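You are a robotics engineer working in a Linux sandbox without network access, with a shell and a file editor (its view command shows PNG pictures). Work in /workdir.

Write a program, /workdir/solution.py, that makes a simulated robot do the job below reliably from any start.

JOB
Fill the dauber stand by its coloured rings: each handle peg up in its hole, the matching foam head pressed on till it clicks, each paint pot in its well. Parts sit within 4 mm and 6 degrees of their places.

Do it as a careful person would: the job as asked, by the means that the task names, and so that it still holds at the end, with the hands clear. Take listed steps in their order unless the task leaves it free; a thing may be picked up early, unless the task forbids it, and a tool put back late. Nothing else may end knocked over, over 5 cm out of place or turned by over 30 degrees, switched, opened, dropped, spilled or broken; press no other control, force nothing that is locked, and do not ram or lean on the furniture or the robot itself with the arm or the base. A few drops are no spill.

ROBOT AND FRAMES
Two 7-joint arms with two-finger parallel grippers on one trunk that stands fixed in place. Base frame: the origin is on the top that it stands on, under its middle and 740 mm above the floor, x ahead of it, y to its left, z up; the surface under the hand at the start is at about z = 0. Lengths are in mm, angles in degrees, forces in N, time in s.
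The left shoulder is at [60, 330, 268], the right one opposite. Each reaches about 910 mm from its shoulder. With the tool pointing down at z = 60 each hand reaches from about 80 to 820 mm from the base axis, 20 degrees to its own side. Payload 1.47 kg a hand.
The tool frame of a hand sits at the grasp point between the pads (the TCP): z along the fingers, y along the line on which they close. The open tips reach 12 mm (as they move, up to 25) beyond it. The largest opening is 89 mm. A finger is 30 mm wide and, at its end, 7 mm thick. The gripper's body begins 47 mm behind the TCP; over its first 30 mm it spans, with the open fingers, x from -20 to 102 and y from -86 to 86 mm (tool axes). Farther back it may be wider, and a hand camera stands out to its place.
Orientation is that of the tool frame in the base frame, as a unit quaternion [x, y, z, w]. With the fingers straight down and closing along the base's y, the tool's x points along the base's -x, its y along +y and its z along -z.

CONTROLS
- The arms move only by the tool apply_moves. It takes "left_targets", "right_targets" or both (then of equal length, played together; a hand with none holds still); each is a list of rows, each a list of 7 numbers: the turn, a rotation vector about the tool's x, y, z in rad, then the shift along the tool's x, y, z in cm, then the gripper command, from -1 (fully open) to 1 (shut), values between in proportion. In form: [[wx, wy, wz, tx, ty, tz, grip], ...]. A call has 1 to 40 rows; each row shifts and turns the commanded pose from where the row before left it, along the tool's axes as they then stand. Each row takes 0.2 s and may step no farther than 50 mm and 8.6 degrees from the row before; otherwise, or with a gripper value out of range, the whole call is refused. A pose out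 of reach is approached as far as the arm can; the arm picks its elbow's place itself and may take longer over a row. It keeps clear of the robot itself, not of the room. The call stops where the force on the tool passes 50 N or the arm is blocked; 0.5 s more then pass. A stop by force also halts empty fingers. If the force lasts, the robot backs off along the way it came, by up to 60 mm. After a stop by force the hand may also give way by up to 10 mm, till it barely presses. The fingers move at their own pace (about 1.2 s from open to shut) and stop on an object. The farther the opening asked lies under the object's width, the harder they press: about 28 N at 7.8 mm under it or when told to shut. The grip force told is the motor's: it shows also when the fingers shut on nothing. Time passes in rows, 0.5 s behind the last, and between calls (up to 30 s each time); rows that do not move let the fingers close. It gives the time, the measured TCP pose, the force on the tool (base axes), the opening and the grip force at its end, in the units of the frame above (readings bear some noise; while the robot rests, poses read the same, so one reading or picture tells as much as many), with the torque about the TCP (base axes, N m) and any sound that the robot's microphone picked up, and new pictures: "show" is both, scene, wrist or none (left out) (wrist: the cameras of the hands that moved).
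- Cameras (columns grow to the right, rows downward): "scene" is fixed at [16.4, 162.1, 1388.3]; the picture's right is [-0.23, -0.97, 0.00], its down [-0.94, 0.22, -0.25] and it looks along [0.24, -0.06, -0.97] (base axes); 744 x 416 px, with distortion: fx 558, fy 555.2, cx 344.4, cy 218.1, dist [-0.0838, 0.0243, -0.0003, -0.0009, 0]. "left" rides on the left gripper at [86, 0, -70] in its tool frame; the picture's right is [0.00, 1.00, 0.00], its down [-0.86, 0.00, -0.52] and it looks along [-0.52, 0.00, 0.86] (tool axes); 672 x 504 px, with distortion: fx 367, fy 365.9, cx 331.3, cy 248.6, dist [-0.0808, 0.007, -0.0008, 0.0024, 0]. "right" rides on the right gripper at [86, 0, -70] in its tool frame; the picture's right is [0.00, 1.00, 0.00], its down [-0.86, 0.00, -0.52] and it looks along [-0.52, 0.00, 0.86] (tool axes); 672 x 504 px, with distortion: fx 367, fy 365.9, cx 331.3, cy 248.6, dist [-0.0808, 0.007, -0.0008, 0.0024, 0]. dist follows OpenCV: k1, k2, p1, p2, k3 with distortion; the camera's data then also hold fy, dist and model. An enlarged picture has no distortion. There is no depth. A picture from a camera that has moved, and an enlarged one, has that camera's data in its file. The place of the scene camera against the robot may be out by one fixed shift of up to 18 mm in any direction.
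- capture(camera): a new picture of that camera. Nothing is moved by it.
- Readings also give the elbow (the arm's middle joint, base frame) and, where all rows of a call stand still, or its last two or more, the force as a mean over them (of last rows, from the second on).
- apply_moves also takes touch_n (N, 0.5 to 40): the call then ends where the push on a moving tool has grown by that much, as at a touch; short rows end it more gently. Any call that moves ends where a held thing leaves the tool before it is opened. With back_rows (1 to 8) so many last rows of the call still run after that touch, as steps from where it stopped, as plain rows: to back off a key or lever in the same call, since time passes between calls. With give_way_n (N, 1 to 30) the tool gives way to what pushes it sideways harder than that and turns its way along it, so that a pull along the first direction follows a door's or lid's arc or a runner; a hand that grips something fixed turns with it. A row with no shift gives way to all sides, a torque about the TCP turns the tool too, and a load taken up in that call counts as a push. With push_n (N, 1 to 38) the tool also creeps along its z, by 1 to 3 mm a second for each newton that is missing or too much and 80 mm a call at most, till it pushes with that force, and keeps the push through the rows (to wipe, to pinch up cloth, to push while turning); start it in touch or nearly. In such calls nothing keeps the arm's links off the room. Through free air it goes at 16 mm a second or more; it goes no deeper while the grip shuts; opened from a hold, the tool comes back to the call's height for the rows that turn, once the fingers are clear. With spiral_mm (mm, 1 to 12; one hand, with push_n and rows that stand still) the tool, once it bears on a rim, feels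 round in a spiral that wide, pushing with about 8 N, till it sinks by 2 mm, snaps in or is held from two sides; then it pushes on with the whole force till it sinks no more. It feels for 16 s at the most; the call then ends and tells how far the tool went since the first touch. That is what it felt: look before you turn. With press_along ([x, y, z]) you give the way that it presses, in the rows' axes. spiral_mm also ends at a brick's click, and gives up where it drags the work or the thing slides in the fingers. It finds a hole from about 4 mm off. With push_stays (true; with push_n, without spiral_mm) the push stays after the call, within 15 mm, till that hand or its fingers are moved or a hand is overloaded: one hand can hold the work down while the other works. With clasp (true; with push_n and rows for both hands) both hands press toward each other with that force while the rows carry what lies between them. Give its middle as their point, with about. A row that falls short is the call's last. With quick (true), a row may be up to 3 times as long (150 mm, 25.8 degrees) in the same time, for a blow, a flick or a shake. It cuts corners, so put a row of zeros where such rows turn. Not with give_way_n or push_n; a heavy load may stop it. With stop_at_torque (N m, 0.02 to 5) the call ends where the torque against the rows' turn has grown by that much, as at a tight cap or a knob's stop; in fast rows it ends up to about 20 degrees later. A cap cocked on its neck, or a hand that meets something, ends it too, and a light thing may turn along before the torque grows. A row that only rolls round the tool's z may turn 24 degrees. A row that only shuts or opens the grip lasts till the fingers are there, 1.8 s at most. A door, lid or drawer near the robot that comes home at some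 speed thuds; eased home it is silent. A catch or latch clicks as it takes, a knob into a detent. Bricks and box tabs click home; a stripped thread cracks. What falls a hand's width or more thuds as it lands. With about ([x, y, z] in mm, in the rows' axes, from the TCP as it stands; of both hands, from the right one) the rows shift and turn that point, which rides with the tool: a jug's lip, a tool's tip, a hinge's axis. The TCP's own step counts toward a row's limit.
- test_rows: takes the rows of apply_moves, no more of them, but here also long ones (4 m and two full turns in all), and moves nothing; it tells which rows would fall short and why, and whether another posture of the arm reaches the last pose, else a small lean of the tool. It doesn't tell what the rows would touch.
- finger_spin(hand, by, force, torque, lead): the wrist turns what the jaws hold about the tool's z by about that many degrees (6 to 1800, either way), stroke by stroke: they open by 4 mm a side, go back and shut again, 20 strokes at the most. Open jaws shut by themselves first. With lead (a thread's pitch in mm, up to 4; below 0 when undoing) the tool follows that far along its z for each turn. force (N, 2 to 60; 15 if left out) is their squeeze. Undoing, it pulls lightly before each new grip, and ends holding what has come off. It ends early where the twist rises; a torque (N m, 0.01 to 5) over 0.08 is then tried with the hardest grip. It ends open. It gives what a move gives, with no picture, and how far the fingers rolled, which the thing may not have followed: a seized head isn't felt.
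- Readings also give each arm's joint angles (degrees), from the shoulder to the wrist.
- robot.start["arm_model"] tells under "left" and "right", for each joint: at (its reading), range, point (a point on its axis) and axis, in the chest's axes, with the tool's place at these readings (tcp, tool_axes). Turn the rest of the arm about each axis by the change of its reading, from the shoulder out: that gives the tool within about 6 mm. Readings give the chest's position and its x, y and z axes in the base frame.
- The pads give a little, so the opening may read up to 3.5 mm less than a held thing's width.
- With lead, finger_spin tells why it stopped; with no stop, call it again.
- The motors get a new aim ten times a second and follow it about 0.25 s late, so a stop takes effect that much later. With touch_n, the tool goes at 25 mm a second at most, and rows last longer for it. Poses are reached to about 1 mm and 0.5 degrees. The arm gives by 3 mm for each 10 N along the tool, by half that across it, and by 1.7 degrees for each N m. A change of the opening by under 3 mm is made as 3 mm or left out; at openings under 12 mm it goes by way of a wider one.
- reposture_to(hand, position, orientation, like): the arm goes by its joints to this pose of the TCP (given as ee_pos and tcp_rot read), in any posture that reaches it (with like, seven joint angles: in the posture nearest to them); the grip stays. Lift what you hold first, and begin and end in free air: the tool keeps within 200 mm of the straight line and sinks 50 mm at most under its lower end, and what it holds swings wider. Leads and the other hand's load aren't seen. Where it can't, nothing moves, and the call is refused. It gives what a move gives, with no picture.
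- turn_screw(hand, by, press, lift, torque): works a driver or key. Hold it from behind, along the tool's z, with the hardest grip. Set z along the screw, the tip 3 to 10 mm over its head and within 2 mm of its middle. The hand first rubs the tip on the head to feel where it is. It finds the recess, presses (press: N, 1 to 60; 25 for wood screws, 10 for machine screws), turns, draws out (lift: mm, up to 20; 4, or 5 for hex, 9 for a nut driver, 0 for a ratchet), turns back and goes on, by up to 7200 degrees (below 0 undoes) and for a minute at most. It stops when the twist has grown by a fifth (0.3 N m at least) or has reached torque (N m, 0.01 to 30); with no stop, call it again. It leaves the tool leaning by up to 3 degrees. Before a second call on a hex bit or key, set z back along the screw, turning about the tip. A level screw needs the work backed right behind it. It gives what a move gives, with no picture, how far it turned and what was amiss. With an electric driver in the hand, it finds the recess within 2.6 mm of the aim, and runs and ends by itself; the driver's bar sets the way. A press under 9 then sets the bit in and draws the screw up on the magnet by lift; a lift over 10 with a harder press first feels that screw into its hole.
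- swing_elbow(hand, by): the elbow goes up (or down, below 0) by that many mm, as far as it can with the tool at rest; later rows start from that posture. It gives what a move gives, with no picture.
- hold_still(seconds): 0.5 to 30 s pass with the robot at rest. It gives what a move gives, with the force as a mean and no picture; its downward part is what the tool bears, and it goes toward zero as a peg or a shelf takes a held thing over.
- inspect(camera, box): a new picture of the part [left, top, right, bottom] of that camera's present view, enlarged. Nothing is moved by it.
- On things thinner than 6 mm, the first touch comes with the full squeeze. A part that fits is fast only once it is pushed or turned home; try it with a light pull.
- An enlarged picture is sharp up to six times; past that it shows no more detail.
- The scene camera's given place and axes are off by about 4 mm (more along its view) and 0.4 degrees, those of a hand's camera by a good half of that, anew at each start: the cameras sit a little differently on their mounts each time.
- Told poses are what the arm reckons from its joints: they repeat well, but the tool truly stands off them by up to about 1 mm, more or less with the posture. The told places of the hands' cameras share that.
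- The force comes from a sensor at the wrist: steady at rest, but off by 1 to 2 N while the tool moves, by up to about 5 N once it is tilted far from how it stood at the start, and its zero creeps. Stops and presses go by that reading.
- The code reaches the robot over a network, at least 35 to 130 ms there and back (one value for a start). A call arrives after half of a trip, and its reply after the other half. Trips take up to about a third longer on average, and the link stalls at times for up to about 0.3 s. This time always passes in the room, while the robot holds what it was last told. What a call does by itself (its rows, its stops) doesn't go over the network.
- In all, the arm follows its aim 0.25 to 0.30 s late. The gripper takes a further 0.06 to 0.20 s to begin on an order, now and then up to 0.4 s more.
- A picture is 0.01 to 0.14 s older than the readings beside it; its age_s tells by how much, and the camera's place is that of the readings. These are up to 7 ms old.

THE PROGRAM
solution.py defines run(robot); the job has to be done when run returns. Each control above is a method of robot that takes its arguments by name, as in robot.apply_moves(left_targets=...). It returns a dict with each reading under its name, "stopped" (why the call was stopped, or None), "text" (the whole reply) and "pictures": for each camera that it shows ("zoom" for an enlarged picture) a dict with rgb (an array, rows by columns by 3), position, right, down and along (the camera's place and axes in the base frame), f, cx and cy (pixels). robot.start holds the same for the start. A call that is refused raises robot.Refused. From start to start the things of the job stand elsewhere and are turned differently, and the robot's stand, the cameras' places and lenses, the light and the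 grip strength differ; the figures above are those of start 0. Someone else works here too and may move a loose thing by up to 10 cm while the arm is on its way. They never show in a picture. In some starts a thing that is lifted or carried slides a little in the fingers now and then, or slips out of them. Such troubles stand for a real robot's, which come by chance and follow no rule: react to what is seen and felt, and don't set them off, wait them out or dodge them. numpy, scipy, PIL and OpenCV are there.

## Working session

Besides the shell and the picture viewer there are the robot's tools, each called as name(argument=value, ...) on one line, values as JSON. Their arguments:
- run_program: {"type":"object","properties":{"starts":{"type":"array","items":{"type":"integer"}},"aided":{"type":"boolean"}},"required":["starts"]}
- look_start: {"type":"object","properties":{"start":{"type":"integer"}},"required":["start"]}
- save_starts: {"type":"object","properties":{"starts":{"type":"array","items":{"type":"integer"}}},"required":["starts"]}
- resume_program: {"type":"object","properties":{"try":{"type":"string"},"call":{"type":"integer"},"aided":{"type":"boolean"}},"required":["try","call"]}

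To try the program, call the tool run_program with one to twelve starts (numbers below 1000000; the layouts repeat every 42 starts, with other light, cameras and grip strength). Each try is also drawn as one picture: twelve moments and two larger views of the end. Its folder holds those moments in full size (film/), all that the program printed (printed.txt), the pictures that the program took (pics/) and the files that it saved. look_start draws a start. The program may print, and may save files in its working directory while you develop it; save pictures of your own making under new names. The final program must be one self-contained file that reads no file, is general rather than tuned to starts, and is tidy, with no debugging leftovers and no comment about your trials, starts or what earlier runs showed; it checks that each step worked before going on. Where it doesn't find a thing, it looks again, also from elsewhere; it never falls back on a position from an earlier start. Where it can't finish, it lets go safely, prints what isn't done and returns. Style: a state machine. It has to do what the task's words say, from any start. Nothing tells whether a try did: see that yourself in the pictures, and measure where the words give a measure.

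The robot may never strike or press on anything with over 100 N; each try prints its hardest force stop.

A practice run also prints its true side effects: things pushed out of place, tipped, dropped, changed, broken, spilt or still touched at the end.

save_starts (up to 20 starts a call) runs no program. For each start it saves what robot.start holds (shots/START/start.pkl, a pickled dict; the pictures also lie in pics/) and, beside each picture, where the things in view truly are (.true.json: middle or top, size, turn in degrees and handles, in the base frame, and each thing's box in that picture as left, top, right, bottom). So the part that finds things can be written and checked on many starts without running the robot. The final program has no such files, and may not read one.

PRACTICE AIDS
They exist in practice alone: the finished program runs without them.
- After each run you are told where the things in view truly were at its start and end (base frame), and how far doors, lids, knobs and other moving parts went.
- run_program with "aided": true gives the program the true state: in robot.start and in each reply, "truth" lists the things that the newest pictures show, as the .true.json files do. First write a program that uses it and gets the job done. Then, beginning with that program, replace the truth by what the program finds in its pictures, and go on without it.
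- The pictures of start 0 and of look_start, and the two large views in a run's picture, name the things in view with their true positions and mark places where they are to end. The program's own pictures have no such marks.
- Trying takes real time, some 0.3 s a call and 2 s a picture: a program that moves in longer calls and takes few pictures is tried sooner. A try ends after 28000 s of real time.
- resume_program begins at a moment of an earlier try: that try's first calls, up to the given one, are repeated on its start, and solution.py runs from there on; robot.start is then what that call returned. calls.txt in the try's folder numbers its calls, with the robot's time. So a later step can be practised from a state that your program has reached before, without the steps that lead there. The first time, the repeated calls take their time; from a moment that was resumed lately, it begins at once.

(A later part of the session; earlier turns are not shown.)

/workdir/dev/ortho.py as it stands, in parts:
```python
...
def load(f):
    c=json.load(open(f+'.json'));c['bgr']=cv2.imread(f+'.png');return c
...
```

```bash
cd /workdir && sed -n 284,316p src/p1_sight.py; sed -n 225,260p src/p2_room.py; cat src/p4_rig.py src/p5_plan.py
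```

```text
        self.normals = unit(ahead[:, ::-1] * [1.0, -1.0])
        self.normals *= np.sign((self.normals * aside).sum(axis=1))[:, None]
        self.found = self.quality = None

    def is_usable(self):
        return len(self.pixels) >= 12 and len(self.patches) >= 3

    def patch_agreement(self, shifts):
        return self.picture.looks_like(self.materials, self.patches + shifts[:, None]).mean(axis=1)

    def slide(self, reach, step):
        """The shift within some pixels at which the outline suits the picture best, and its score there."""
        line = np.arange(-(reach // step), reach // step + 1) * step
        shifts = np.stack(np.meshgrid(line, line), axis=-1).reshape(-1, 2)
        every = slice(None, None, max(1, len(self.pixels) // 50))
        edges, normals, pixels = select(self.edges, every), self.normals[every], self.pixels[every] + shifts[:, None]
        sides = (self.picture.lookup(self.picture.rgb, pixels + side * normals) for side in (-0.8 * step, 0.8 * step))
        fitting = contrast(*sides) * self.picture.side_agreement(pixels, normals, edges.inner, edges.outer)
        scores = fitting.mean(axis=1) * np.sqrt(self.patch_agreement(shifts))
        return shifts[scores.argmax()], scores.max()

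    def match(self, reach):
        """Find each edge in the picture, within some pixels across it."""
        offsets = np.arange(-reach - 1.5, reach + 1.6, 0.5)
        pixels = self.pixels[:, None] + offsets[:, None] * self.normals[:, None]
        along = self.normals[:, None, ::-1] * [1.0, -1.0]
        colours = sum(self.picture.colours_at(pixels + side * along) for side in (-1.2, 0.0, 1.2)) / 3
        slope = np.linalg.norm(colours[:, 4:] - colours[:, :-4], axis=2)
        before, here, after = slope[:, :-2], slope[:, 1:-1], slope[:, 2:]
        quality = contrast(colours[:, 5:-1], colours[:, 1:-5]) * (here >= before) * (here > after)
        quality *= self.picture.side_agreement(pixels[:, 3:-3], self.normals[:, None],
                                               self.edges.inner[:, None], self.edges.outer[:, None])
        rank = quality * np.sqrt(np.sqrt(here)) / (1.0 + (offsets[3:-3] / reach) ** 2)
                       gap_to_box(points, [-100.0, -28.0, 50.0], [70.0, 28.0, 125.0]),
                       gap_to_rod(points, [-7.0, 0.0, 135.0], [-165.0, 0.0, 740.0]) - 20.0], axis=0)

    def gap_to_pedestal(self, points, hand):
        x, y = self.shoulders[hand][:2]
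        return gap_to_pillars(points, [(x, y, 64.0, -50.0, 15.0), (x, y, 48.0, -50.0, 170.0),
                                       (x, y, 85.0, 170.0, 320.0)])

    def gap_to_robot(self, points):
        return np.min([self.gap_to_trunk(points), *(self.gap_to_pedestal(points, hand) for hand in HANDS)], axis=0)

    def hand_clearance(self, poses, balls, skip=()):
        """For each tool pose, the least room around the hand."""
        points = poses.p[:, None] + balls[:, :3] @ poses.R.transpose(0, 2, 1)
        gaps = self.gap_to_things(points, skip) - balls[:, 3]
        stout = balls[:, 3] > 0
        gaps[:, stout] -= 3.0
        fixed = np.minimum(self.gap_to_robot(points) - 4.0, self.gap_to_walls(points))
        return np.minimum(gaps, fixed - balls[:, 3]).min(axis=1)


# ---------------------------------------------------------------------------------------- motion

class Setback(Exception):
    """A step could not be planned, or it did not end as it should."""


@dataclass
class Way:
    """A pose to work at, the pose in free air from which it is approached, and a posture for that."""
    choice: int
    goal: Pose
    hover: Pose
    posture: np.ndarray
    cost: float


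class Rig:
    ROW_MM, ROW_DEGREES = 46.0, 8.3
    TRANSIT_GAP = 15.0              # room kept around a hand on its way
    LANE_X = 330.0                  # a lane this far ahead is clear of the trunk
    WORK_GAP = 1.5                  # room needed where it takes or puts a part

    def __init__(self, robot):
        self.robot = robot
        self.reading = robot.start
        chest = np.array(robot.start["chest position"])
        self.arms = {hand: Arm(robot.start["arm_model"][hand], chest) for hand in HANDS}
        centres, radii, _ = self.arms["left"].balls(self.joints("left")[None])
        self.room = Room({hand: arm.shoulder for hand, arm in self.arms.items()}, (centres[0, :, 1] + radii).max())
        self.aim = {hand: self.measured(hand) for hand in HANDS}
        self.opening = dict.fromkeys(HANDS, FULL_OPENING)
        self.load = dict.fromkeys(HANDS)        # balls around the held part, in the tool frame
        self.heard = []

    # -- readings

    def measured(self, hand):
        return Pose(np.array(self.reading[hand + "_ee_pos"]),
                    Rotation.from_quat(self.reading[hand + "_tcp_rot"]).as_matrix())

    def joints(self, hand):
        return np.radians(self.reading[hand + "_joint angles"])

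    def width(self, hand):
        return self.reading[hand + "_width"]

    def call(self, control, **arguments):
        try:
            self.reading = getattr(self.robot, control)(**arguments)
        except self.robot.Refused as refusal:
            raise Setback(f"{control} was refused: {refusal}") from refusal
        self.heard += [line for line in self.reading["text"].splitlines() if line.startswith("heard")]
        return self.reading

    # -- plain moves

    def rows(self, hand, path):
        grip = 1.0 - 2.0 * self.opening[hand] / FULL_OPENING
        rows, last = [], self.aim[hand]
        for p, R in zip(*path):
            rows.append([*rotvec_of(last.R.T @ R).tolist(), *(last.R.T @ (p - last.p) / 10.0).tolist(), grip])
            last = Pose(p, R)
        return rows

    def path(self, start, legs, step=ROW_MM):
        """The poses, row by row, along some legs (pose, laps)."""
        pieces = []
        for number, (goal, laps) in enumerate(legs, 1):
            moves = laps or not (np.allclose(goal.p, start.p) and np.allclose(goal.R, start.R))
            if moves or (number == len(legs) and not pieces):
                pieces.append(between(start, goal, steps_between(start, goal, step, self.ROW_DEGREES, laps), laps))
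            start = goal
        return Pose(*(np.concatenate(column) for column in zip(*pieces)))

    def drive(self, hand, path, **options):
        """Run along a path; False if the arm was stopped or fell short."""
        rows = self.rows(hand, path)
        for first in range(0, len(rows), 40):
            reply = self.call("apply_moves", **{hand + "_targets": rows[first:first + 40]}, **options)
            if reply["stopped"] or "out of reach" in reply["text"]:
                self.aim[hand] = self.measured(hand)
                return False
        self.aim[hand] = Pose(path.p[-1], path.R[-1])
        return True

    def line(self, hand, goal, step=ROW_MM, **options):
        return self.drive(hand, self.path(self.aim[hand], [(goal, 0)], step), **options)

    def shift(self, hand, by, step=ROW_MM, **options):
        aim = self.aim[hand]
        return self.line(hand, Pose(aim.p + by, aim.R), step, **options)

    def grip(self, hand, opening):
        self.opening[hand] = opening
        self.shift(hand, np.zeros(3))
        return self.width(hand)

    def home_in(self, hand, goal):
        """Reach a near pose closely, by making up for what the readings show to be missing."""
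        for _ in range(4):
            self.must(self.line(hand, goal, 8.0), hand)
            self.aim[hand] = self.measured(hand)
            if math.dist(self.aim[hand].p[:2], goal.p[:2]) < 0.3:
                break

    def photograph(self, hand):
        """The hand camera's picture data, taken at rest."""
        self.shift(hand, np.zeros(3), show="wrist")
        self.aim[hand] = self.measured(hand)
        return self.reading["pictures"][hand]

    def in_reach(self, hand, path):
        """The robot's own word on whether it can run a path without meeting itself."""
        rows = self.rows(hand, path)
        return "every row is in reach" in self.robot.test_rows(**{hand + "_targets": rows[:40]})["text"]

    # -- clearance

    def hand_shape(self, hand, opening=None):
        """The hand with what it holds."""
        if self.load[hand] is not None:
            return np.vstack([hand_balls(self.width(hand)), self.load[hand]])
        return hand_balls(self.opening[hand] if opening is None else opening)

    def other_arm(self, hand):
        other = HANDS[hand == "left"]
        centres, radii, tool = self.arms[other].balls(self.joints(other)[None])
        balls = hand_balls(self.width(other))
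        balls = np.vstack([balls[balls[:, 3] > 0], [0.0, 0.0, 0.0, 55.0]])
        return np.vstack([centres[0], tool.p + balls[:, :3] @ tool.R[0].T]), np.append(radii, balls[:, 3])

    def arm_clearance(self, hand, postures, alone=False):
        """For each posture, the least room around the arm's links, and (unless alone) to the other arm."""
        room, other = self.room, HANDS[hand == "left"]
        centres, radii, tool = self.arms[hand].balls(postures)
        gaps = np.min([room.gap_to_things(centres) - 10.0, room.gap_to_trunk(centres), room.gap_to_walls(centres),
                       room.gap_to_pedestal(centres, other)], axis=0)
        gaps[:, -4:] = np.minimum(gaps[:, -4:], room.gap_to_pedestal(centres[:, -4:], hand) + 5.0)
        if alone:
            return (gaps - radii).min(axis=1)
        hand_part = np.array([[0, 0, -20, 50], [0, 40, -80, 55], [0, -40, -80, 55], [85, 0, -85, 35], [0, 0, -150, 60.0]])
        centres = np.concatenate([centres, tool.p[:, None] + hand_part[:, :3] @ tool.R.transpose(0, 2, 1)], axis=1)
        theirs, their_radii = self.other_arm(hand)
        apart = (np.linalg.norm(centres[:, :, None] - theirs, axis=-1) - their_radii).min(axis=2)
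        return np.minimum((gaps - radii).min(axis=1), (apart - np.append(radii, hand_part[:, 3])).min(axis=1) - 10.0)

    def is_clear(self, hand, start, postures):
        """Whether a run of postures keeps its distance; a tight start may be left, but not made tighter."""
        postures = np.vstack([start, postures])
        postures = np.insert(postures, np.arange(1, len(postures)), (postures[1:] + postures[:-1]) / 2, axis=0)
        around_hand = self.room.hand_clearance(self.arms[hand].forward(postures)[2], self.hand_shape(hand))
        for gaps, wanted in ((around_hand, self.TRANSIT_GAP), (self.arm_clearance(hand, postures), 0.0)):
            if gaps.min() < min(wanted, gaps[0] - 1.5, gaps[-1] - 1.5):
                return False
        return True

    # -- planning

    def ways(self, hand, goals, hovers, penalties, opening, skip=(), alone=False, keep=6):
        """The best ways to work at one of some poses, cheapest first."""
        if not len(goals.p):
            return []
        arm, balls = self.arms[hand], hand_balls(opening)
        gaps = np.min([self.room.hand_clearance(Pose(goals.p + share * (hovers.p - goals.p), goals.R), balls, skip)
                       for share in (0.0, 0.2, 0.45)], axis=0)
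        aloft = self.room.hand_clearance(hovers, self.hand_shape(hand, opening))
        costs = np.asarray(penalties, float) + 2.0 * np.maximum(0.0, 8.0 - gaps)
        usable = np.flatnonzero((gaps >= self.WORK_GAP) & (aloft >= 5.0))
        usable = usable[np.argsort(costs[usable], kind="stable")]
        ways = []
        for first in range(0, len(usable), 48):
            batch = usable[first:first + 48]
            if len(ways) >= keep and costs[batch[0]] > ways[keep - 1].cost:
                break
            index, postures = arm.postures_for(Pose(goals.p[batch], goals.R[batch]))
            if not len(index):
                continue
            index, raised = batch[index], postures
            for share in (0.34, 0.67, 1.0):
                step = Pose(goals.p[index] + share * (hovers.p[index] - goals.p[index]), goals.R[index])
                raised, error = arm.approach(raised, step, 2)
            room = np.minimum(self.arm_clearance(hand, postures, alone), self.arm_clearance(hand, raised, alone))
            total = (costs[index] + arm.awkwardness(postures) + 0.25 * np.maximum(0.0, 40.0 - room)
                     + 0.04 * np.degrees(np.abs(raised - self.joints(hand)).max(axis=1)))
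            total[(room < 0.0) | (error > 0.03) | (arm.slack(raised) < 4.0)] = np.inf
            for choice in np.unique(index[np.isfinite(total)]):
                best = np.argmin(np.where(index == choice, total, np.inf))
                ways.append(Way(choice, Pose(goals.p[choice], goals.R[choice]),
                                Pose(hovers.p[choice], hovers.R[choice]), raised[best], total[best]))
            ways.sort(key=lambda way: way.cost)
        return ways[:keep]

    def exits(self, hand, pose, posture, z):
        """Clear ways from a pose to the height z, straight up or by the lane in front: (stops, last posture)."""
        arm = self.arms[hand]
        lane = self.LANE_X, np.clip(pose.p[1], arm.shoulder[1] - 380.0, arm.shoulder[1] + 380.0)
        for points in ([(*pose.p[:2], z)], [(*lane, z)], [(*lane, pose.p[2]), (*lane, z)]):
            stops = [Pose(np.array(point), pose.R) for point in points]
            postures = arm.follow(posture, self.path(pose, [(stop, 0) for stop in stops]))
            if postures is not None and self.is_clear(hand, posture, postures):
                yield stops, postures[-1]

    def crossings(self, hand, way, heights):
        """Pairs of a way out of the present pose and a way (backwards) into the hover pose."""
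        for z in heights:
            entries = list(self.exits(hand, way.hover, way.posture, z))
            for leaving in self.exits(hand, self.aim[hand], self.joints(hand), z) if entries else ():
                for entry in entries:
                    yield leaving, entry

    def routes(self, hand, way):
        """Legs to the hover pose, the plainest first; the wrist may turn either way round."""
        start = self.aim[hand]
        top = max(start.p[2], way.hover.p[2])
        turns = (0, -1 if wrapped(yaw_of(way.hover.R) - yaw_of(start.R)) > 0 else 1)
        for laps in turns:
            yield [(way.hover, laps)]
        for (out, _), (back, _) in self.crossings(hand, way, top + np.array([0.0, 45.0, 100.0, 170.0])):
            for laps in turns:
                yield [(stop, laps * (stop is back[-1])) for stop in out + back[::-1] + [way.hover]]

    def travel_by_rows(self, hand, way):
        arm, posture = self.arms[hand], self.joints(hand)
        descent = self.path(way.hover, [(way.goal, 0)], 25.0)
        planned = arm.follow(way.posture, descent)
        limit = 6.0 + (arm.awkwardness(planned[-1:])[0] if planned is not None else 0.0)
        for legs in self.routes(hand, way):
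            path = self.path(self.aim[hand], legs)
            postures = arm.follow(posture, path)
            working = None if postures is None else arm.follow(postures[-1], descent)
            if (working is not None and arm.awkwardness(working[-1:])[0] <= limit
                    and self.arm_clearance(hand, np.vstack([postures[-1], working])).min() >= 0.0
                    and self.is_clear(hand, posture, postures) and self.in_reach(hand, path)):
                self.must(self.drive(hand, path), hand)
                return True
        return False

    def travel_by_joints(self, hand, way):
        """Change the posture high above the table, then come down."""
        top = max(self.aim[hand].p[2], way.hover.p[2])
        for (out, first), (back, last) in self.crossings(hand, way, np.unique(np.maximum(top, [230.0, 290.0, 360.0]))):
            rise = self.path(self.aim[hand], [(stop, 0) for stop in out])
            if not (self.is_clear(hand, first, np.linspace(first, last, 25)) and self.in_reach(hand, rise)):
                continue
            self.must(self.drive(hand, rise), hand)
            try:
                self.call("reposture_to", hand=hand, position=back[-1].p.tolist(), like=np.degrees(last).tolist(),
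                          orientation=Rotation.from_matrix(back[-1].R).as_quat().tolist())
            except Setback:
                return False
            self.aim[hand] = self.measured(hand) if self.reading["stopped"] else back[-1]
            self.must(not self.reading["stopped"], hand)
            return self.travel_by_rows(hand, way)
        return False

    def must(self, arrived, hand):
        if not arrived:
            raise Setback(f"the {hand} arm was stopped on its way: {self.reading['stopped'] or 'out of reach'}")

    def travel(self, hand, ways):
        """Go to the hover pose of the first way that works out, and return that way."""
        for way in ways:
            if self.travel_by_rows(hand, way) or self.travel_by_joints(hand, way):
                descent = self.path(self.aim[hand], [(way.goal, 0)])
                if np.allclose(way.goal.p, way.hover.p) or self.in_reach(hand, descent):
                    return way
        raise Setback(f"no way for the {hand} hand")

    def go_to_any(self, hand, poses, penalties=None):
        """Go to one of some poses in free air, the earlier ones preferred."""
        goals = Pose(*(np.array(column) for column in zip(*poses)))
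        penalties = np.arange(len(poses)) if penalties is None else penalties
        return self.travel(hand, self.ways(hand, goals, goals, penalties, self.opening[hand]))



# ---------------------------------------------------------------------------------------- taking and putting

# Where on its axis a part is gripped; the openings for reaching round it, for holding it, and the least and most that
# the fingers read on it; how far above its place it is lined up, how deep it goes in, and with what force.
Grip = namedtuple("Grip", "height wide tight least most hover depth push")
GRIPS = {"handle": Grip(83.0, 36.0, 12.2, 14.0, 22.0, 48.0, 32.0, 5.0),
         "head": Grip(25.0, 56.0, 32.0, 32.9, 43.0, 35.0, 10.0, 16.0),
         "pot": Grip(32.0, 50.0, 26.0, 30.0, 37.0, 32.0, 12.0, 5.0)}


class Errand(Enum):
    """Where a part is brought: to its place, or aside to be taken anew, standing or laid on its side."""
    HOME = auto()
    STANDING = auto()
    LYING = auto()

    @property
    def tilt(self):
        return 89.0 if self is Errand.LYING else 0.0


Plan = namedtuple("Plan", "cost hand pitch errand")     # the pitch is the tool's lean against the part's axis


class Planner:
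    """Chooses the hand, the grip and the errand for a part."""
    YAWS = np.arange(0.0, 360.0, 15.0)
    LEANS = (0, 12, -12, 24, -24, 35, -35, 45, -45, 55, -55, 62, -62)
    PAD = np.array([0.0, 0.0, 10.0])    # the middle of the pads, in the tool's frame
    STANDOFF = 70.0                     # from a grip back to the pose from which the part is measured

    def __init__(self, rig, eyes):
        self.rig, self.room, self.eyes = rig, rig.room, eyes

    def grasps(self, part, pitch):
        """Tool poses that take a part at a pitch, and their hover poses.  A low part is taken by the pads' corner."""
        grip = GRIPS[part.kind]
        R = (frame_around(part.axis) if part.tilt > 5.0 else np.eye(3)) @ tool_axes(self.YAWS, pitch)
        R = R[(R[:, 2, 2] < -math.cos(math.radians(63.0))) & (np.abs(R[:, 2, 1]) < 0.24)]
        centre = placed(part.pose, grip.height * UP)
        depth = centre[2] - (part.middle[2] - part.solid.rest_height(part.axis)) - 3.0
        to_corner = np.outer(np.sign(R[:, 2, 0]), [-15.0, 0.0, 0.0]) + fingertip(grip.least) * UP - self.PAD
        sinks = -(to_corner * R[:, 2]).sum(axis=1)
        share = np.clip(1.0 - (depth - np.abs(R[:, 2, 1]) * (grip.wide / 2 + 7.0)) / sinks, 0.0, 0.7)
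        p = centre - np.einsum("nij,nj->ni", R, self.PAD + share[:, None] * to_corner)
        back = UP if part.profile == "handle in socket" else -R[:, :, 2]
        return Pose(p, R), Pose(p + self.STANDOFF * back, R)

    def pick_ways(self, hand, part, pitch, alone=False):
        goals, hovers = self.grasps(part, pitch)
        penalties = 20.0 * np.abs(goals.R[:, 2, 1]) + 25.0 * (1.0 + goals.R[:, 2, 2])
        return self.rig.ways(hand, goals, hovers, penalties, GRIPS[part.kind].wide, [part], alone)

    def floors(self, part, errand):
        """The spots on which an errand may end, with their penalties."""
        home = self.eyes.home_of(part).p
        if errand is Errand.HOME:
            return home[None], np.zeros(1)
        if part.kind == "handle":
            spots = np.array([[*xy, BOARD_TOP] for xy in self.room.sockets]).reshape(-1, 3)
            return spots, 0.02 * np.linalg.norm(spots - home, axis=1)
        spots, gaps = self.room.free_spots([part])
        detours = np.linalg.norm(spots - home, axis=1) + np.linalg.norm(spots - part.middle, axis=1)
        penalties = 0.25 * np.maximum(0.0, 110.0 - gaps) + 0.02 * detours
        best = [index for index in np.argsort(penalties)[:12] if gaps[index] > 45.0]
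        return spots[best], penalties[best]

    @staticmethod
    def setting(part, held, R, floor):
        """The tool's pose at which a held part rests on a spot."""
        middle = floor + part.solid.rest_height(R @ held.R[:, 2]) * UP
        return Pose(middle - R @ placed(held, part.solid.middle), R)

    def place_ways(self, hand, part, held, errand, alone=False):
        axis, grip = held.R[:, 2], GRIPS[part.kind]
        pitch = math.degrees(math.atan2(-axis[0], -axis[2]))
        R = tool_axes(0.0, pitch - math.copysign(errand.tilt, pitch))
        if not errand.tilt:
            R = righting(R @ axis) @ R
        floors, penalties = self.floors(part, errand)
        goals = [self.setting(part, held, spin @ R, floor) for floor in floors for spin in about_z(self.YAWS)]
        goals = Pose(np.reshape([goal.p for goal in goals], (-1, 3)), np.array([goal.R for goal in goals]))
        hovers = Pose(goals.p + grip.hover * UP, goals.R)
        return self.rig.ways(hand, goals, hovers, np.repeat(penalties, len(self.YAWS)), grip.wide, [part], alone)

    def errands(self, part):
        """What may be done with a part as it rests, the most direct first, with the leans to put it down at."""
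        if part.kind == "handle" or part.tilt < 5.0:
            yield Errand.HOME, self.LEANS[:5] if part.tilt < 5.0 else self.LEANS
        yield Errand.STANDING, self.LEANS
        if part.tilt > 120.0:
            yield Errand.LYING, self.LEANS[1:]

    def plan(self, part, hands):
        for errand, leans in self.errands(part):
            for hand in hands:
                plans = []
                for lean in leans:
                    pitch = lean + math.copysign(errand.tilt, lean)
                    penalty = 0.3 * abs(lean) if part.tilt < 45.0 else 0.0
                    if plans and min(plan.cost for plan in plans) < penalty + 8.0:
                        break
                    picks = self.pick_ways(hand, part, pitch, alone=True)
                    puts = picks and self.place_ways(hand, part, relative(picks[0].goal, part.pose), errand, alone=True)
                    if puts:
                        plans.append(Plan(picks[0].cost + puts[0].cost + penalty, hand, pitch, errand))
                if plans:
                    return min(plans, key=lambda plan: plan.cost)
        raise Setback(f"no hand can get at the {part.name}")
```

```bash
cd /workdir && cat src/p6_job.py; cat dev/trace.py dev/tr.sh
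```

```text
# ---------------------------------------------------------------------------------------- the job

class State(Enum):
    SURVEY = auto()         # find the stand and the board
    SWEEP = auto()          # calibrate the cameras on the stand's rings, and look for the parts
    CHOOSE = auto()         # the next part: handles, then heads, then pots
    SEARCH = auto()         # look for a missing part from more sides
    APPROACH = auto()       # hover at the part and measure it
    GRASP = auto()
    CARRY = auto()
    ALIGN = auto()          # measure the part in the hand against its place
    INSERT = auto()
    RELEASE = auto()        # let go and see that the part stays
    RECOVER = auto()
    INSPECT = auto()        # look over the filled stand
    FINISH = auto()
    DONE = auto()


class Job:
    SETBACKS = 8                # after so many, a part is given up
    TURNS = 14                  # and after so many turns
    SURVEY_Y = {"right": (-220.0, -100.0, -340.0), "left": (220.0, 100.0, 160.0)}

    def __init__(self, robot):
        self.rig = Rig(robot)
        self.room = self.rig.room
        self.room.parts = {(kind, colour): Part(kind, colour) for kind in KINDS for colour in range(len(COLOURS))}
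        self.eyes = Eyes(self.room)
        self.planner = Planner(self.rig, self.eyes)
        self.hand, self.parked = "right", set()
        self.pictures = []                      # of the survey and the sweep
        self.surveyed = False
        self.inspections = 0
        self.setbacks, self.turns = Counter(), Counter()    # by part; under None, of the survey
        self.part = self.plan = self.way = None
        self.held = None                        # the part's pose in the tool's frame, while it is held
        self.errand, self.misfits = None, 0

    def run(self):
        state = State.SURVEY
        while state is not State.DONE:
            state = self.step(state)

    def step(self, state):
        try:
            return getattr(self, state.name.lower())()
        except Setback as setback:
            print(f"{state.name.lower()}: {setback}")
            return State.DONE if state is State.FINISH else State.RECOVER

    # -- looking and making room

    def look(self):
        hand, rig = self.hand, self.rig
        data = rig.photograph(hand)
        return Picture(data, self.eyes.cameras[hand], rig.measured(hand).p, rig.width(hand))

    def view(self, target, yaw, distance=300.0, slants=(22.0, 35.0, 10.0)):
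        """A picture of a target, from as near to a side as the arm can get."""
        mount, poses, penalties = self.eyes.cameras[self.hand].mount, [], []
        if self.held is None:
            self.rig.opening[self.hand] = FULL_OPENING
        for rank, slant in enumerate(slants):
            for aside in (0, 20, -20, 40, -40, 70, -70, 110, -110, 180):
                R = tool_axes(yaw + aside, slant - Camera.TILT)
                poses.append(Pose(target - R @ (mount.p + distance * mount.R[:, 2]), R))
                penalties.append(0.25 * abs(aside) + 3.0 * rank)
        self.rig.go_to_any(self.hand, poses, penalties)
        return self.look()

    def views(self, targets, distance=300.0):
        """Pictures of those (target, yaw) that can be had, each by the hand on its side."""
        for target, yaw in targets:
            try:
                self.use(self.hands_for(target)[0])
                yield self.view(target, yaw, distance)
            except Setback as setback:
                print(f"a view is left out: {setback}")

    def vantages(self, hand):
        """Targets that cover a hand's half of the table: its end of the board, and the strip by the robot."""
        side = 1.0 if hand == "left" else -1.0
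        end = np.append(self.room.board.xy + [0.0, side * 300.0], 30.0)
        return [(end, 180.0), (end, 180.0 - side * 110.0), (np.array([80.0, side * 140.0, 30.0]), 180.0)]

    def hands_for(self, point):
        """Both hands, the one that suits a point better first."""
        y = point[1] + (70.0 if self.hand == "left" else -70.0)
        return HANDS if y > 0 else HANDS[::-1]

    def park(self, hand):
        rig, (_, wall) = self.rig, self.room.wall_limits()
        ys = (min(wall - 165.0, 560.0), wall - 215.0) if hand == "left" else (-560.0, -500.0)
        poses = [Pose(np.array([x, y, 320.0]), tool_axes(yaw)) for y in ys for x in (330.0, 380.0)
                 for yaw in range(0, 360, 45)]
        rig.opening[hand] = FULL_OPENING
        rig.go_to_any(hand, poses, np.arange(len(poses)) // 8)
        self.parked.add(hand)

    def use(self, hand):
        other = HANDS[hand == "left"]
        if other not in self.parked:
            self.park(other)
        self.parked.discard(hand)
        self.hand = hand

    # -- getting to know the table

    def survey(self):
        """Each hand looks down from high above its half; the right one then makes room for the left."""
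        self.pictures = []
        for hand in HANDS[::-1]:
            if hand == "left" or self.setbacks[None]:
                self.use(hand)
            y = self.SURVEY_Y[hand][self.setbacks[None] % 3]
            self.rig.go_to_any(hand, [Pose(np.array([400.0, y + aside, z]), tool_axes(180.0, -14.0))
                                      for aside in (0.0, -50.0, -100.0, -150.0, -200.0) for z in (350.0, 320.0)])
            self.pictures.append(self.look())
        if not self.eyes.find_stand(self.pictures):
            raise Setback("the stand is not in view")
        self.eyes.find_board(self.pictures)
        return State.SWEEP

    def sweep(self):
        for hand, yaws in (("left", (180.0, 110.0, 40.0)), ("right", (180.0, 250.0, 320.0))):
            self.use(hand)
            middle = np.append(self.room.stand.xy, 40.0)
            pictures = [self.view(middle, yaw, 290.0, (20.0, 28.0)) for yaw in yaws]
            if not self.eyes.calibrate(self.eyes.cameras[hand], pictures):
                raise Setback("the views of the stand's rings don't agree")
            self.pictures += [*pictures, *self.views(self.vantages(hand))]
            for picture in self.pictures:
                picture.classify()
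            self.eyes.find_board(self.pictures)
        self.eyes.scan(self.pictures)
        self.pictures, self.surveyed = [], True
        return State.CHOOSE

    def is_due(self, part):
        """Whether a part is still to be placed and can be."""
        if part.placed or self.setbacks[part] >= self.SETBACKS or self.turns[part] >= self.TURNS:
            return False
        handle = self.room.parts["handle", part.colour]
        return part.kind != "head" or handle.placed or self.is_due(handle)

    def choose(self):
        due = [part for part in self.room.parts.values() if self.is_due(part)]
        if not due:
            self.part = None
            return State.INSPECT

        def rank(part):
            turn_of_kind = KINDS.index(part.kind)
            if not part.score:      # a part whose place is unknown could be in the way of any other
                return (-1 if self.setbacks[part] < 2 else turn_of_kind), self.setbacks[part], 0, 0.0
            distance = math.dist(part.middle, self.rig.aim[self.hand].p)
            return turn_of_kind, self.setbacks[part], self.hands_for(part.middle)[0] != self.hand, distance

        self.part = min(due, key=rank)
        self.turns[self.part] += 1
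        return State.APPROACH if self.part.score else State.SEARCH

    def search(self):
        """Look where the part was last, then all over the table, from other sides each time."""
        part, turn_by = self.part, 75.0 * self.setbacks[self.part]
        targets = [] if part.pose is None else [(np.append(part.middle[:2], 30.0), yaw) for yaw in (180.0, 70.0, 290.0)]
        for hand in (self.hand, HANDS[self.hand == "left"]):
            side = 1.0 if hand == "left" else -1.0
            spots = ((90.0, 110.0), (90.0, 380.0), (-110.0, 380.0), (-170.0, 130.0))
            targets += [(np.append(self.room.board.xy + [x, side * y], 30.0), 200.0) for x, y in spots]
            targets += [(np.array([60.0, side * y, 30.0]), 200.0) for y in (130.0, 480.0)]
        for picture in self.views([(target, yaw + turn_by) for target, yaw in targets], 260.0):
            self.eyes.review(picture)
            if part.score or self.is_home(part, picture, Eyes.AGREED):
                return State.CHOOSE
        raise Setback(f"the {part.name} is nowhere to be seen")

    def is_home(self, part, picture, least):
        """Whether a picture shows a part in its place; a head counts only once it has clicked."""
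        find, share = self.eyes.at_home(part, picture)
        if share > 0.4 and find.score >= least and (part.kind != "head" or part.clicked):
            part.adopt(find, [])
            part.placed = True
        return part.placed

    # -- one part

    def approach(self):
        part, rig, grip = self.part, self.rig, GRIPS[self.part.kind]
        self.plan = self.planner.plan(part, self.hands_for(part.middle))
        self.use(self.plan.hand)
        rig.opening[self.hand] = grip.wide
        way = rig.travel(self.hand, self.planner.pick_ways(self.hand, part, self.plan.pitch))
        planned_for, picture = part.axis, self.look()
        there = self.eyes.examine(part, picture)
        self.eyes.review(picture)
        if not there:
            print(f"the {part.name} is not where it was seen")
        if not there or angle_between(part.axis, planned_for) > 10.0:
            return State.CHOOSE
        goals, hovers = self.planner.grasps(part, self.plan.pitch)
        if not len(goals.p):
            return State.CHOOSE
        same = np.argmax((goals.R * way.goal.R).sum(axis=(1, 2)))
        goal, hover = (Pose(poses.p[same], poses.R[same]) for poses in (goals, hovers))
        gaps = self.room.hand_clearance(between(hover, goal, 5), hand_balls(grip.wide), [part])
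        if math.dist(goal.p, way.goal.p) > 15.0 or gaps.min() < 0.5:
            return State.CHOOSE
        self.way = Way(way.choice, goal, hover, way.posture, way.cost)
        return State.GRASP

    def holds(self):
        grip = GRIPS[self.part.kind]
        return grip.least < self.rig.width(self.hand) < grip.most

    def grasp(self):
        part, rig, hand, grip = self.part, self.rig, self.hand, GRIPS[self.part.kind]
        rig.must(rig.line(hand, self.way.hover), hand)
        reached = rig.line(hand, self.way.goal, touch_n=6.0)
        if reached:
            rig.grip(hand, grip.tight)
        if not (reached and self.holds()):
            rig.grip(hand, grip.wide)
            rig.line(hand, self.way.hover)
            part.views = []
            raise Setback(f"the fingers {'missed' if reached else 'met something above'} the {part.name}")
        gripped = relative(rig.measured(hand), part.pose)
        R = frame_around(gripped.R[:, 2] * [1.0, 0.0, 1.0])     # the pads centre the part and set it straight
        self.note_held(Pose(placed(gripped, grip.height * UP) * [1.0, 0.0, 1.0] - grip.height * R[:, 2], R))
        if part.profile == "handle in socket":
            self.room.sockets.append(part.pose.p[:2])
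        part.profile, part.pillars, part.views = part.kind, [], []
        self.errand, self.misfits = self.plan.errand, 0
        rig.must(rig.line(hand, self.way.hover, 20.0), hand)
        return State.CARRY

    def note_held(self, held):
        self.held = held
        self.rig.load[self.hand] = None if held is None else np.array(
            [[*placed(held, height * UP), radius] for height, radius in self.part.balls()])

    def carry(self):
        if not self.holds():
            raise Setback(f"the {self.part.name} has slipped out")
        ways = self.planner.place_ways(self.hand, self.part, self.held, self.errand)
        self.way = self.rig.travel(self.hand, ways)
        return State.ALIGN

    def align(self):
        part, rig, hand = self.part, self.rig, self.hand
        floor = joined(self.way.goal, self.held)
        floor = placed(floor, part.solid.middle) - part.solid.rest_height(floor.R[:, 2]) * UP
        for _ in range(3):
            picture = self.look()
            if not self.holds():
                raise Setback(f"the {part.name} has slipped out")
            find = self.eyes.in_hand(part, picture, self.held, rig.width(hand))
            if find.score >= Eyes.LIKELY:
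                self.note_held(find.pose)
            now = joined(picture.tool, self.held)
            if self.errand is Errand.HOME:
                picture.cover(placed(now, part.solid.rim_points))
                if not self.sees_place(picture):
                    return self.find_stand_again()
                floor = self.eyes.home_of(part).p
            R = picture.tool.R if self.errand.tilt else righting(now.R[:, 2]) @ picture.tool.R
            goal = self.planner.setting(part, self.held, R, floor)
            hover = Pose(goal.p + GRIPS[part.kind].hover * UP, R)
            off = math.dist(hover.p, picture.tool.p)
            if off > 25.0:
                raise Setback(f"the {part.name} is far from where it was brought")
            self.way = Way(self.way.choice, goal, hover, self.way.posture, self.way.cost)
            if off < 4.0:
                break
            rig.must(rig.line(hand, hover), hand)
        return State.INSERT

    def sees_place(self, picture):
        """Measure the stand, and for a head its peg; False if they aren't about where they were."""
        if not self.eyes.track_stand(picture):
            return False
        if self.part.kind == "head":
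            handle = self.room.parts["handle", self.part.colour]
            find, _ = self.eyes.at_home(handle, picture)
            if find.score >= Eyes.GONE + 0.1:
                handle.put(find.pose)
        return True

    def find_stand_again(self):
        picture = self.view(np.append(self.room.stand.xy, 40.0), yaw_of(self.rig.aim[self.hand].R), 340.0)
        self.eyes.find_stand([picture])
        raise Setback("the stand was not where it had been")

    def shortfall(self):
        """How far the held part still is above where it should rest."""
        return self.rig.measured(self.hand).p[2] - self.way.goal.p[2]

    def is_seated(self):
        if self.part.kind == "head" and self.errand is Errand.HOME:
            self.part.clicked = any("snap" in sound or "click" in sound for sound in self.rig.heard)
            return self.part.clicked
        return self.shortfall() < (3.5 if self.errand is Errand.HOME else 7.0)

    def insert(self):
        """Lower the part till it is home; where it meets a rim, lift it and try a little to each side."""
        part, rig, hand, goal, grip = self.part, self.rig, self.hand, self.way.goal, GRIPS[self.part.kind]
        fitted = self.errand is Errand.HOME or part.kind == "handle"
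        rig.heard.clear()
        for aside in [np.zeros(3), *((1.1 + 0.7 * self.misfits) * circle(6))] if fitted else [np.zeros(3)]:
            if fitted:
                rig.home_in(hand, Pose(goal.p + aside + (grip.depth + 5.0) * UP, goal.R))
            rig.line(hand, Pose(goal.p + aside - 6.0 * UP, goal.R), 5.0, touch_n=grip.push if fitted else 4.0)
            short = self.shortfall()
            if self.is_seated():
                return State.RELEASE
            if not self.holds() or short > grip.depth + 4.0:
                break
        self.misfits += 1
        rig.line(hand, self.way.hover, 15.0)
        raise Setback(f"the {part.name} stopped {short:.0f} mm short")

    def release(self):
        part, rig, hand = self.part, self.rig, self.hand
        part.put(joined(rig.measured(hand), self.held))
        rig.grip(hand, GRIPS[part.kind].wide)
        self.note_held(None)
        rig.must(rig.shift(hand, 60.0 * UP, 20.0), hand)
        picture = self.look()
        if self.errand is Errand.HOME:
            if not self.is_home(part, picture, Eyes.GONE):
                part.lose()
                raise Setback(f"the {part.name} is not in its place")
        else:
            if part.kind == "handle":
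                self.room.sockets = [xy for xy in self.room.sockets if math.dist(xy, part.pose.p[:2]) > SOCKET_RADIUS]
            self.eyes.examine(part, picture)
        return State.CHOOSE

    def recover(self):
        """Count the setback, and take up the work at a step that fits how things now stand."""
        self.setbacks[self.part] += 1
        if self.part is None:
            return State.SURVEY if not self.surveyed and self.setbacks[None] < 5 else State.FINISH
        if self.held is None:
            return State.CHOOSE
        if not self.holds():
            below = joined(self.rig.measured(self.hand), self.held)
            self.part.put(Pose(np.append(below.p[:2], self.room.floor_at(below.p)), np.eye(3)))
            self.part.lose()
            self.note_held(None)
            return State.CHOOSE
        if self.setbacks[self.part] > self.SETBACKS + 1:
            return State.FINISH
        if self.errand is Errand.HOME and (self.misfits != 1 and self.setbacks[self.part] % 2 == 0
                                           or self.setbacks[self.part] >= self.SETBACKS):
            self.errand = Errand.STANDING
        return State.CARRY

    # -- the end

    def inspect(self):
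        """See from two sides that all that was placed still is."""
        self.inspections += 1
        middle = np.append(self.room.stand.xy, 70.0)
        pictures = [self.view(middle, yaw, 300.0, (35.0, 22.0)) for yaw in (0.0, 120.0 if self.hand == "left" else 240.0)]
        if not any(self.eyes.track_stand(picture) for picture in pictures):
            self.eyes.find_stand(pictures)
        for part in self.room.parts.values():
            sightings = [self.eyes.at_home(part, picture) for picture in pictures] if part.placed else []
            scores = [find.score for find, share in sightings if share > 0.6]
            if scores and max(scores) < Eyes.GONE:
                print(f"the {part.name} is no longer in its place")
                part.lose()
        undone = any(self.is_due(part) for part in self.room.parts.values())
        return State.CHOOSE if undone and self.inspections < 3 else State.FINISH

    def finish(self):
        rig, hand = self.rig, self.hand
        undone = [part.name for part in self.room.parts.values() if not part.placed]
        print("Not done: " + ", ".join(undone) if undone else "The stand is filled.")
        if self.held is not None:
            rig.shift(hand, -rig.aim[hand].p[2] * UP, touch_n=4.0)
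            rig.grip(hand, GRIPS[self.part.kind].wide)
            self.note_held(None)
            rig.shift(hand, 80.0 * UP)
        self.park(hand)
        return State.DONE


def run(robot):
    Job(robot).run()


# ---- development trace (not part of the final program)
import time as _time, traceback as _tb
def run(robot):
    np.set_printoptions(precision=1,suppress=True,linewidth=200)
    F=open('trace.txt','w'); truth={}; n=[0]
    def log(*a): F.write(' '.join(map(str,a))+'\n'); F.flush()
    job=Job(robot); rig,eyes,room=job.rig,job.eyes,job.room
    def err(part,pose=None):
        name=f"{COLOURS[part.colour]} "+{'handle':'dauber handle','head':'foam head','pot':'paint pot'}[part.kind] if part.colour<5 else ''
        t=truth.get(name); pose=pose or part.pose
        if pose is None: return 'nopose'
        m=placed(pose,part.solid.middle); s=f"{m} tilt {angle_between(pose.R[:,2],UP):.1f}"
        return s+(f" ERR {m-t['centre']} /{t['tilt']}" if t else '')
    call0=rig.call
    def call(control,**k):
        r=call0(control,**k)
        for t in r.get('truth',[]) or []: truth[t['name']]=t
        h=job.hand; notes=[l for l in r['text'].splitlines() if l.startswith(('heard','note','spiral'))]
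        if r['stopped'] or notes or control!='apply_moves' or 'push_n' in k:
            log('    call',control,{a:b for a,b in k.items() if 'targets' not in a and a not in('position','orientation','like')},'t',r['time'],'stopped:',r['stopped'],notes,'z',rig.measured(h).p,'w',rig.width(h),'F',r[h+'_ft_force'])
            if 'push_n' in k: log('      ',r['text'][:300].replace('\n',' | '))
        return r
    rig.call=call
    ph0=rig.photograph
    def ph(h):
        a=rig.aim[h]; d=ph0(h); n[0]+=1; m=rig.measured(h)
        log(f"    pic {n[0]} {h} tcp {m.p.tolist()} w {rig.width(h)} yaw {yaw_of(m.R):.0f} lean {math.degrees(math.asin(-m.R[2,0])):.0f} track {np.linalg.norm(a.p-m.p):.1f} {np.degrees(np.linalg.norm(rotvec_of(a.R.T@m.R))):.2f}"); return d
    rig.photograph=ph
    def wrap(o,name,f):
        g=getattr(o,name)
        def w(*a,**k):
            r=g(*a,**k); log('   ',name,f(r,*a)); return r
        setattr(o,name,w)
    wrap(eyes,'examine',lambda r,p,pic:f"{r} {p.score:.2f} {p.profile} v{len(p.views)} {err(p)}")
    wrap(eyes,'in_hand',lambda r,p,pic,held,w:f"{r.score:.2f} foot {r.pose.p} was {held.p} axis {np.degrees(r.pose.R[:2,2])} was {np.degrees(held.R[:2,2])} {err(p,joined(pic.tool,r.pose))}")
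    wrap(eyes,'at_home',lambda r,p,pic:f"{p.name} {r[0].score:.2f} share {r[1]:.2f} {err(p,r[0].pose)}")
    wrap(eyes,'track_stand',lambda r,pic:f"{r} {room.stand.xy.round(2).tolist()} {room.stand.yaw:.2f}")
    wrap(eyes,'calibrate',lambda r,c,pics:f"{r} {room.stand.xy.round(2).tolist()} {room.stand.yaw:.2f} mount {c.mount.p.round(3).tolist()} {np.degrees(rotvec_of(c.told_mount.R.T@c.mount.R)).round(4).tolist()} cast {c.cast.round(4).tolist()} board {room.board.xy.round(1).tolist()}")
    wrap(job.planner,'plan',lambda r,p,h:f"{r.hand} pitch {r.pitch} {r.errand.name} cost {r.cost:.0f}")
    wrap(rig,'home_in',lambda r,h,g:f"{rig.measured(h).p-g.p} t {rig.reading['time']}")
    sc0=eyes.scan; known={}
    def scan(pics):
        sc0(pics)
        for p in room.parts.values():
            k=(round(p.score,2),None if p.pose is None else tuple(p.middle.round()))
            if known.get(p)!=k and not p.placed and (p is not job.part or len(pics)>1 or not known.get(p,(0,))[0]): log('      seen',p.name,f"{p.score:.2f} v{len(p.views)}",err(p))
            known[p]=k
    eyes.scan=scan
    st0=job.step
    def step(s):
        t=_time.process_time(); log(s.name,job.part.name if job.part else '',f"t {rig.reading['time']}")
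        try: r=st0(s)
        except Exception: log(_tb.format_exc()); raise
        if r is State.RECOVER: log('  !! SETBACK')
        if _time.process_time()-t>6: log(f'    cpu {_time.process_time()-t:.0f}')
        return r
    job.step=step
    import builtins
    def pr(*a): log('  >>',*a); builtins.print(*a)
    globals()['print']=pr
    job.run(); log('END',rig.reading['time'],'cpu',_time.process_time())
#!/bin/sh
sed -e 's/stopped in row \([0-9]*\) ([a-z]* hand): the force on the tool changed by as much as was asked; the commanded pose now lies on the row.s line, as far along as the tool got/TOUCH\1/' -e 's/call apply_moves//' -e 's/ \+/ /g' -e 's/tcp \[/[/' "$@" | grep -v -e '^CHOOSE' -e '^CARRY' -e '^GRASP' -e '^ALIGN' -e '^INSERT' -e '^RELEASE' -e '^ cpu'
```

```bash
cd /workdir && ls runs/012_start10 && cat runs/012_start10/printed.txt | head -60; grep -n -B4 -A3 'no way' runs/012_start19/trace.txt | dev/tr.sh | cut -c1-200 | head -70
```

```text
calls.txt
film
film.png
pics
printed.txt
solution.py
trace.txt
approach: no way for the right hand
grasp: the fingers met something above the red head
approach: no way for the right hand
approach: no way for the right hand
approach: no way for the right hand
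approach: no way for the right hand
approach: no way for the right hand
approach: no way for the right hand
carry: no way for the right hand
carry: no way for the right hand
carry: no way for the left hand
carry: no way for the left hand
carry: no way for the left hand
carry: no way for the left hand
carry: no way for the right hand
carry: no way for the right hand
carry: no way for the left hand
carry: no way for the left hand
Not done: red head
247- pic 50 right [437.8, -290.8, 114.2] w 49.6 yaw -90 lean 24 track 0.1 0.37
248- examine True 0.87 pot v3 [ 437.8 -323.3 31.6] tilt 0.2 ERR [ 0.8 -0.3 -0.4] /0
249-GRASP green pot t 432.9
250-CARRY green pot t 440.8
251: >> carry: no way for the right hand
252- !! SETBACK
253-RECOVER green pot t 440.8
254-CARRY green pot t 440.8
255: >> carry: no way for the right hand
256- !! SETBACK
257-RECOVER green pot t 440.8
258-CARRY green pot t 440.8
--
339- pic 65 right [394.4, -267.0, 114.8] w 49.6 yaw -45 lean 24 track 1.3 0.17
340- examine True 0.88 pot v1 [ 416.3 -289.7 31.6] tilt 0.2 ERR [ 1.3 0.3 -0.4] /0
341-GRASP green pot t 578.5
342-CARRY green pot t 586.4
343: >> carry: no way for the right hand
344- !! SETBACK
345-RECOVER green pot t 586.4
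346-CARRY green pot t 586.4
347: >> carry: no way for the right hand
348- !! SETBACK
349-RECOVER green pot t 586.4
350-CARRY green pot t 586.4
--
362- pic 68 right [358.8, -267.7, 114.8] w 50.0 yaw -45 lean 24 track 1.0 0.08
363- examine True 0.89 pot v1 [ 381.3 -290.3 31.6] tilt 0.2 ERR [ 1.3 -0.3 -0.4] /0
364-GRASP green pot t 598.0
365-CARRY green pot t 605.4
366: >> carry: no way for the right hand
367- !! SETBACK
368-RECOVER green pot t 605.4
369-CARRY green pot t 605.4
370: >> carry: no way for the right hand
371- !! SETBACK
372-RECOVER green pot t 605.4
373-CARRY green pot t 605.4
```

```bash
cd /workdir; cat dev/fake.py
```

```text
"""Kinematic stand-in for the robot: checks planning offline."""
import numpy as np,pickle,json,sys
class Fake:
    class Refused(Exception): pass
    def __init__(s,S,n):
        s.S=S; s.start=pickle.load(open(f'/workdir/shots/{n}/start.pkl','rb')); th={}
        for c in ['scene','left','right']:
            for t in json.load(open(f'/workdir/shots/{n}/pics/000_{c}.true.json'))['things']: th[t['name']]=t
        s.start['truth']=list(th.values()); s.r=dict(s.start); s.t=0
        s.arm={h:S['Arm'](s.start['arm_model'][h],np.array(s.start['chest position'])) for h in ('left','right')}
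        s.q={h:np.radians(s.start[h+'_joint angles']) for h in s.arm}; s.nrep=0
        s.cmd={h:S['Pose'](np.array(s.start[h+'_ee_pos']),S['Rotation'].from_quat(s.start[h+'_tcp_rot']).as_matrix()) for h in s.arm}
    def rep(s,h):
        s.r=dict(s.r); s.r[h+'_ee_pos']=s.cmd[h].p.tolist(); s.r[h+'_tcp_rot']=s.S['Rotation'].from_matrix(s.cmd[h].R).as_quat().tolist()
        s.r[h+'_joint angles']=np.degrees(s.q[h]).tolist(); s.r['time']=round(s.t,1); s.r['stopped']=None; s.r['text']=''; return s.r
    def apply_moves(s,**k):
        h='left' if 'left_targets' in k else 'right'
        for r in k[h+'_targets']:
            assert np.linalg.norm(r[:3])<.1501 and np.linalg.norm(r[3:6])<5,r
            p,R=s.cmd[h]; s.cmd[h]=s.S['Pose'](p+R@np.array(r[3:6])*10,R@s.S['turn'](r[:3])); s.t+=.2
            s.q[h]=s.arm[h].approach(s.q[h][None],s.cmd[h],3)[0][0]; s.r[h+'_width']=(1-r[6])*44.5
        s.t+=.6; return s.rep(h)
    def test_rows(s,**k): return {'text':'every row is in reach'}
    def reposture_to(s,hand,position,orientation,like):
        s.cmd[hand]=s.S['Pose'](np.array(position),s.S['Rotation'].from_quat(orientation).as_matrix()); q=np.radians(like)
        s.t+=.7+np.degrees(abs(q-s.q[hand]).max())/50; s.q[hand]=q; s.nrep+=1; return s.rep(hand)
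    def capture(s,camera): return {'truth':s.start['truth'],'pictures':{camera:None}}
if __name__=='__main__':
    import os,time; S={'__name__':'__main__'}; exec(compile(open('/workdir/solution.py').read(),'solution.py','exec'),S); os.chdir('/tmp')
    for n in sys.argv[1:]:
        f=Fake(S,int(n)); t=time.process_time(); S['run'](f); print(n,'t',f.t,'repost',f.nrep,'cpu',time.process_time()-t)
```

```bash
cd /workdir && python - <<'E'
import json
for n in (6,10):
    th={}
    for c in ['scene','left','right']:
        for t in json.load(open(f'shots/{n}/pics/000_{c}.true.json'))['things']: th[t['name']]=t
    for k,t in th.items():
        if t.get('tilt',0)>3 or 'stand' in k or 'board' in k or ('socket' in k) or n==6 and 'white' in k: print(n,{a:b for a,b in t.items() if a!='box'})
    print(list(th))
E
cat dev/fake2.py | head -60; cat dev/data.py | head -40
```

```text
6 {'name': 'white dauber handle', 'centre': [337.0, 198.0, 57.0], 'size': [20.0, 20.0, 96.0], 'yaw': -90.0, 'tilt': 0, 'foot_top_z': [9.0, 105.0]}
6 {'name': 'white paint pot', 'centre': [357.0, -425.0, 32.0], 'size': [34.0, 34.0, 45.0], 'yaw': -121.0, 'tilt': 0, 'foot_top_z': [9.0, 54.0]}
6 {'name': 'red paint pot', 'centre': [332.0, 432.0, 17.0], 'size': [34.0, 34.0, 45.0], 'yaw': -2.0, 'tilt': 90, 'foot_top_z': [-6.0, 40.0]}
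6 {'name': 'white foam head', 'centre': [213.0, -465.0, 20.0], 'size': [41.0, 41.0, 42.0], 'yaw': -172.0, 'tilt': 88, 'foot_top_z': [-4.0, 44.0]}
6 {'name': 'dauber stand', 'centre': [318.0, -20.0, 29.0], 'size': [320.0, 104.0, 40.0], 'yaw': -90.0, 'tilt': 0, 'foot_top_z': [9.0, 49.0]}
['white dauber handle', 'white paint pot', 'pink dauber handle', 'pink paint pot', 'purple dauber handle', 'purple paint pot', 'red dauber handle', 'red paint pot', 'green dauber handle', 'green paint pot', 'white foam head', 'pink foam head', 'purple foam head', 'red foam head', 'green foam head', 'dauber stand']
10 {'name': 'red foam head', 'centre': [131.0, -213.0, 21.0], 'size': [41.0, 41.0, 42.0], 'yaw': 126.0, 'tilt': 167, 'foot_top_z': [-6.0, 48.0]}
10 {'name': 'dauber stand', 'centre': [318.0, -20.0, 29.0], 'size': [320.0, 104.0, 40.0], 'yaw': -90.0, 'tilt': 0, 'foot_top_z': [9.0, 49.0]}
['white dauber handle', 'white paint pot', 'pink dauber handle', 'pink paint pot', 'purple dauber handle', 'purple paint pot', 'red dauber handle', 'red paint pot', 'green dauber handle', 'green paint pot', 'white foam head', 'pink foam head', 'purple foam head', 'red foam head', 'green foam head', 'dauber stand']
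# smoke test: start of the job on the kinematic stand-in with stored pictures
import pickle,glob,numpy as np,cv2
def logs(pat='/workdir/runs/009_*'):
    for d in sorted(glob.glob(pat)):
        L=pickle.load(open(d+'/log.pkl','rb')); L['name']=d.split('_start')[-1]; yield L
if __name__=='__main__':
    from mont import mont
    for L in logs():
        print(L['name'],[e['tag'] for e in L['log']])
        mont([e['pic']['rgb'][...,::-1] for e in L['log'][:9]],f"/workdir/pics/c{L['name']}.png",3,600)
```

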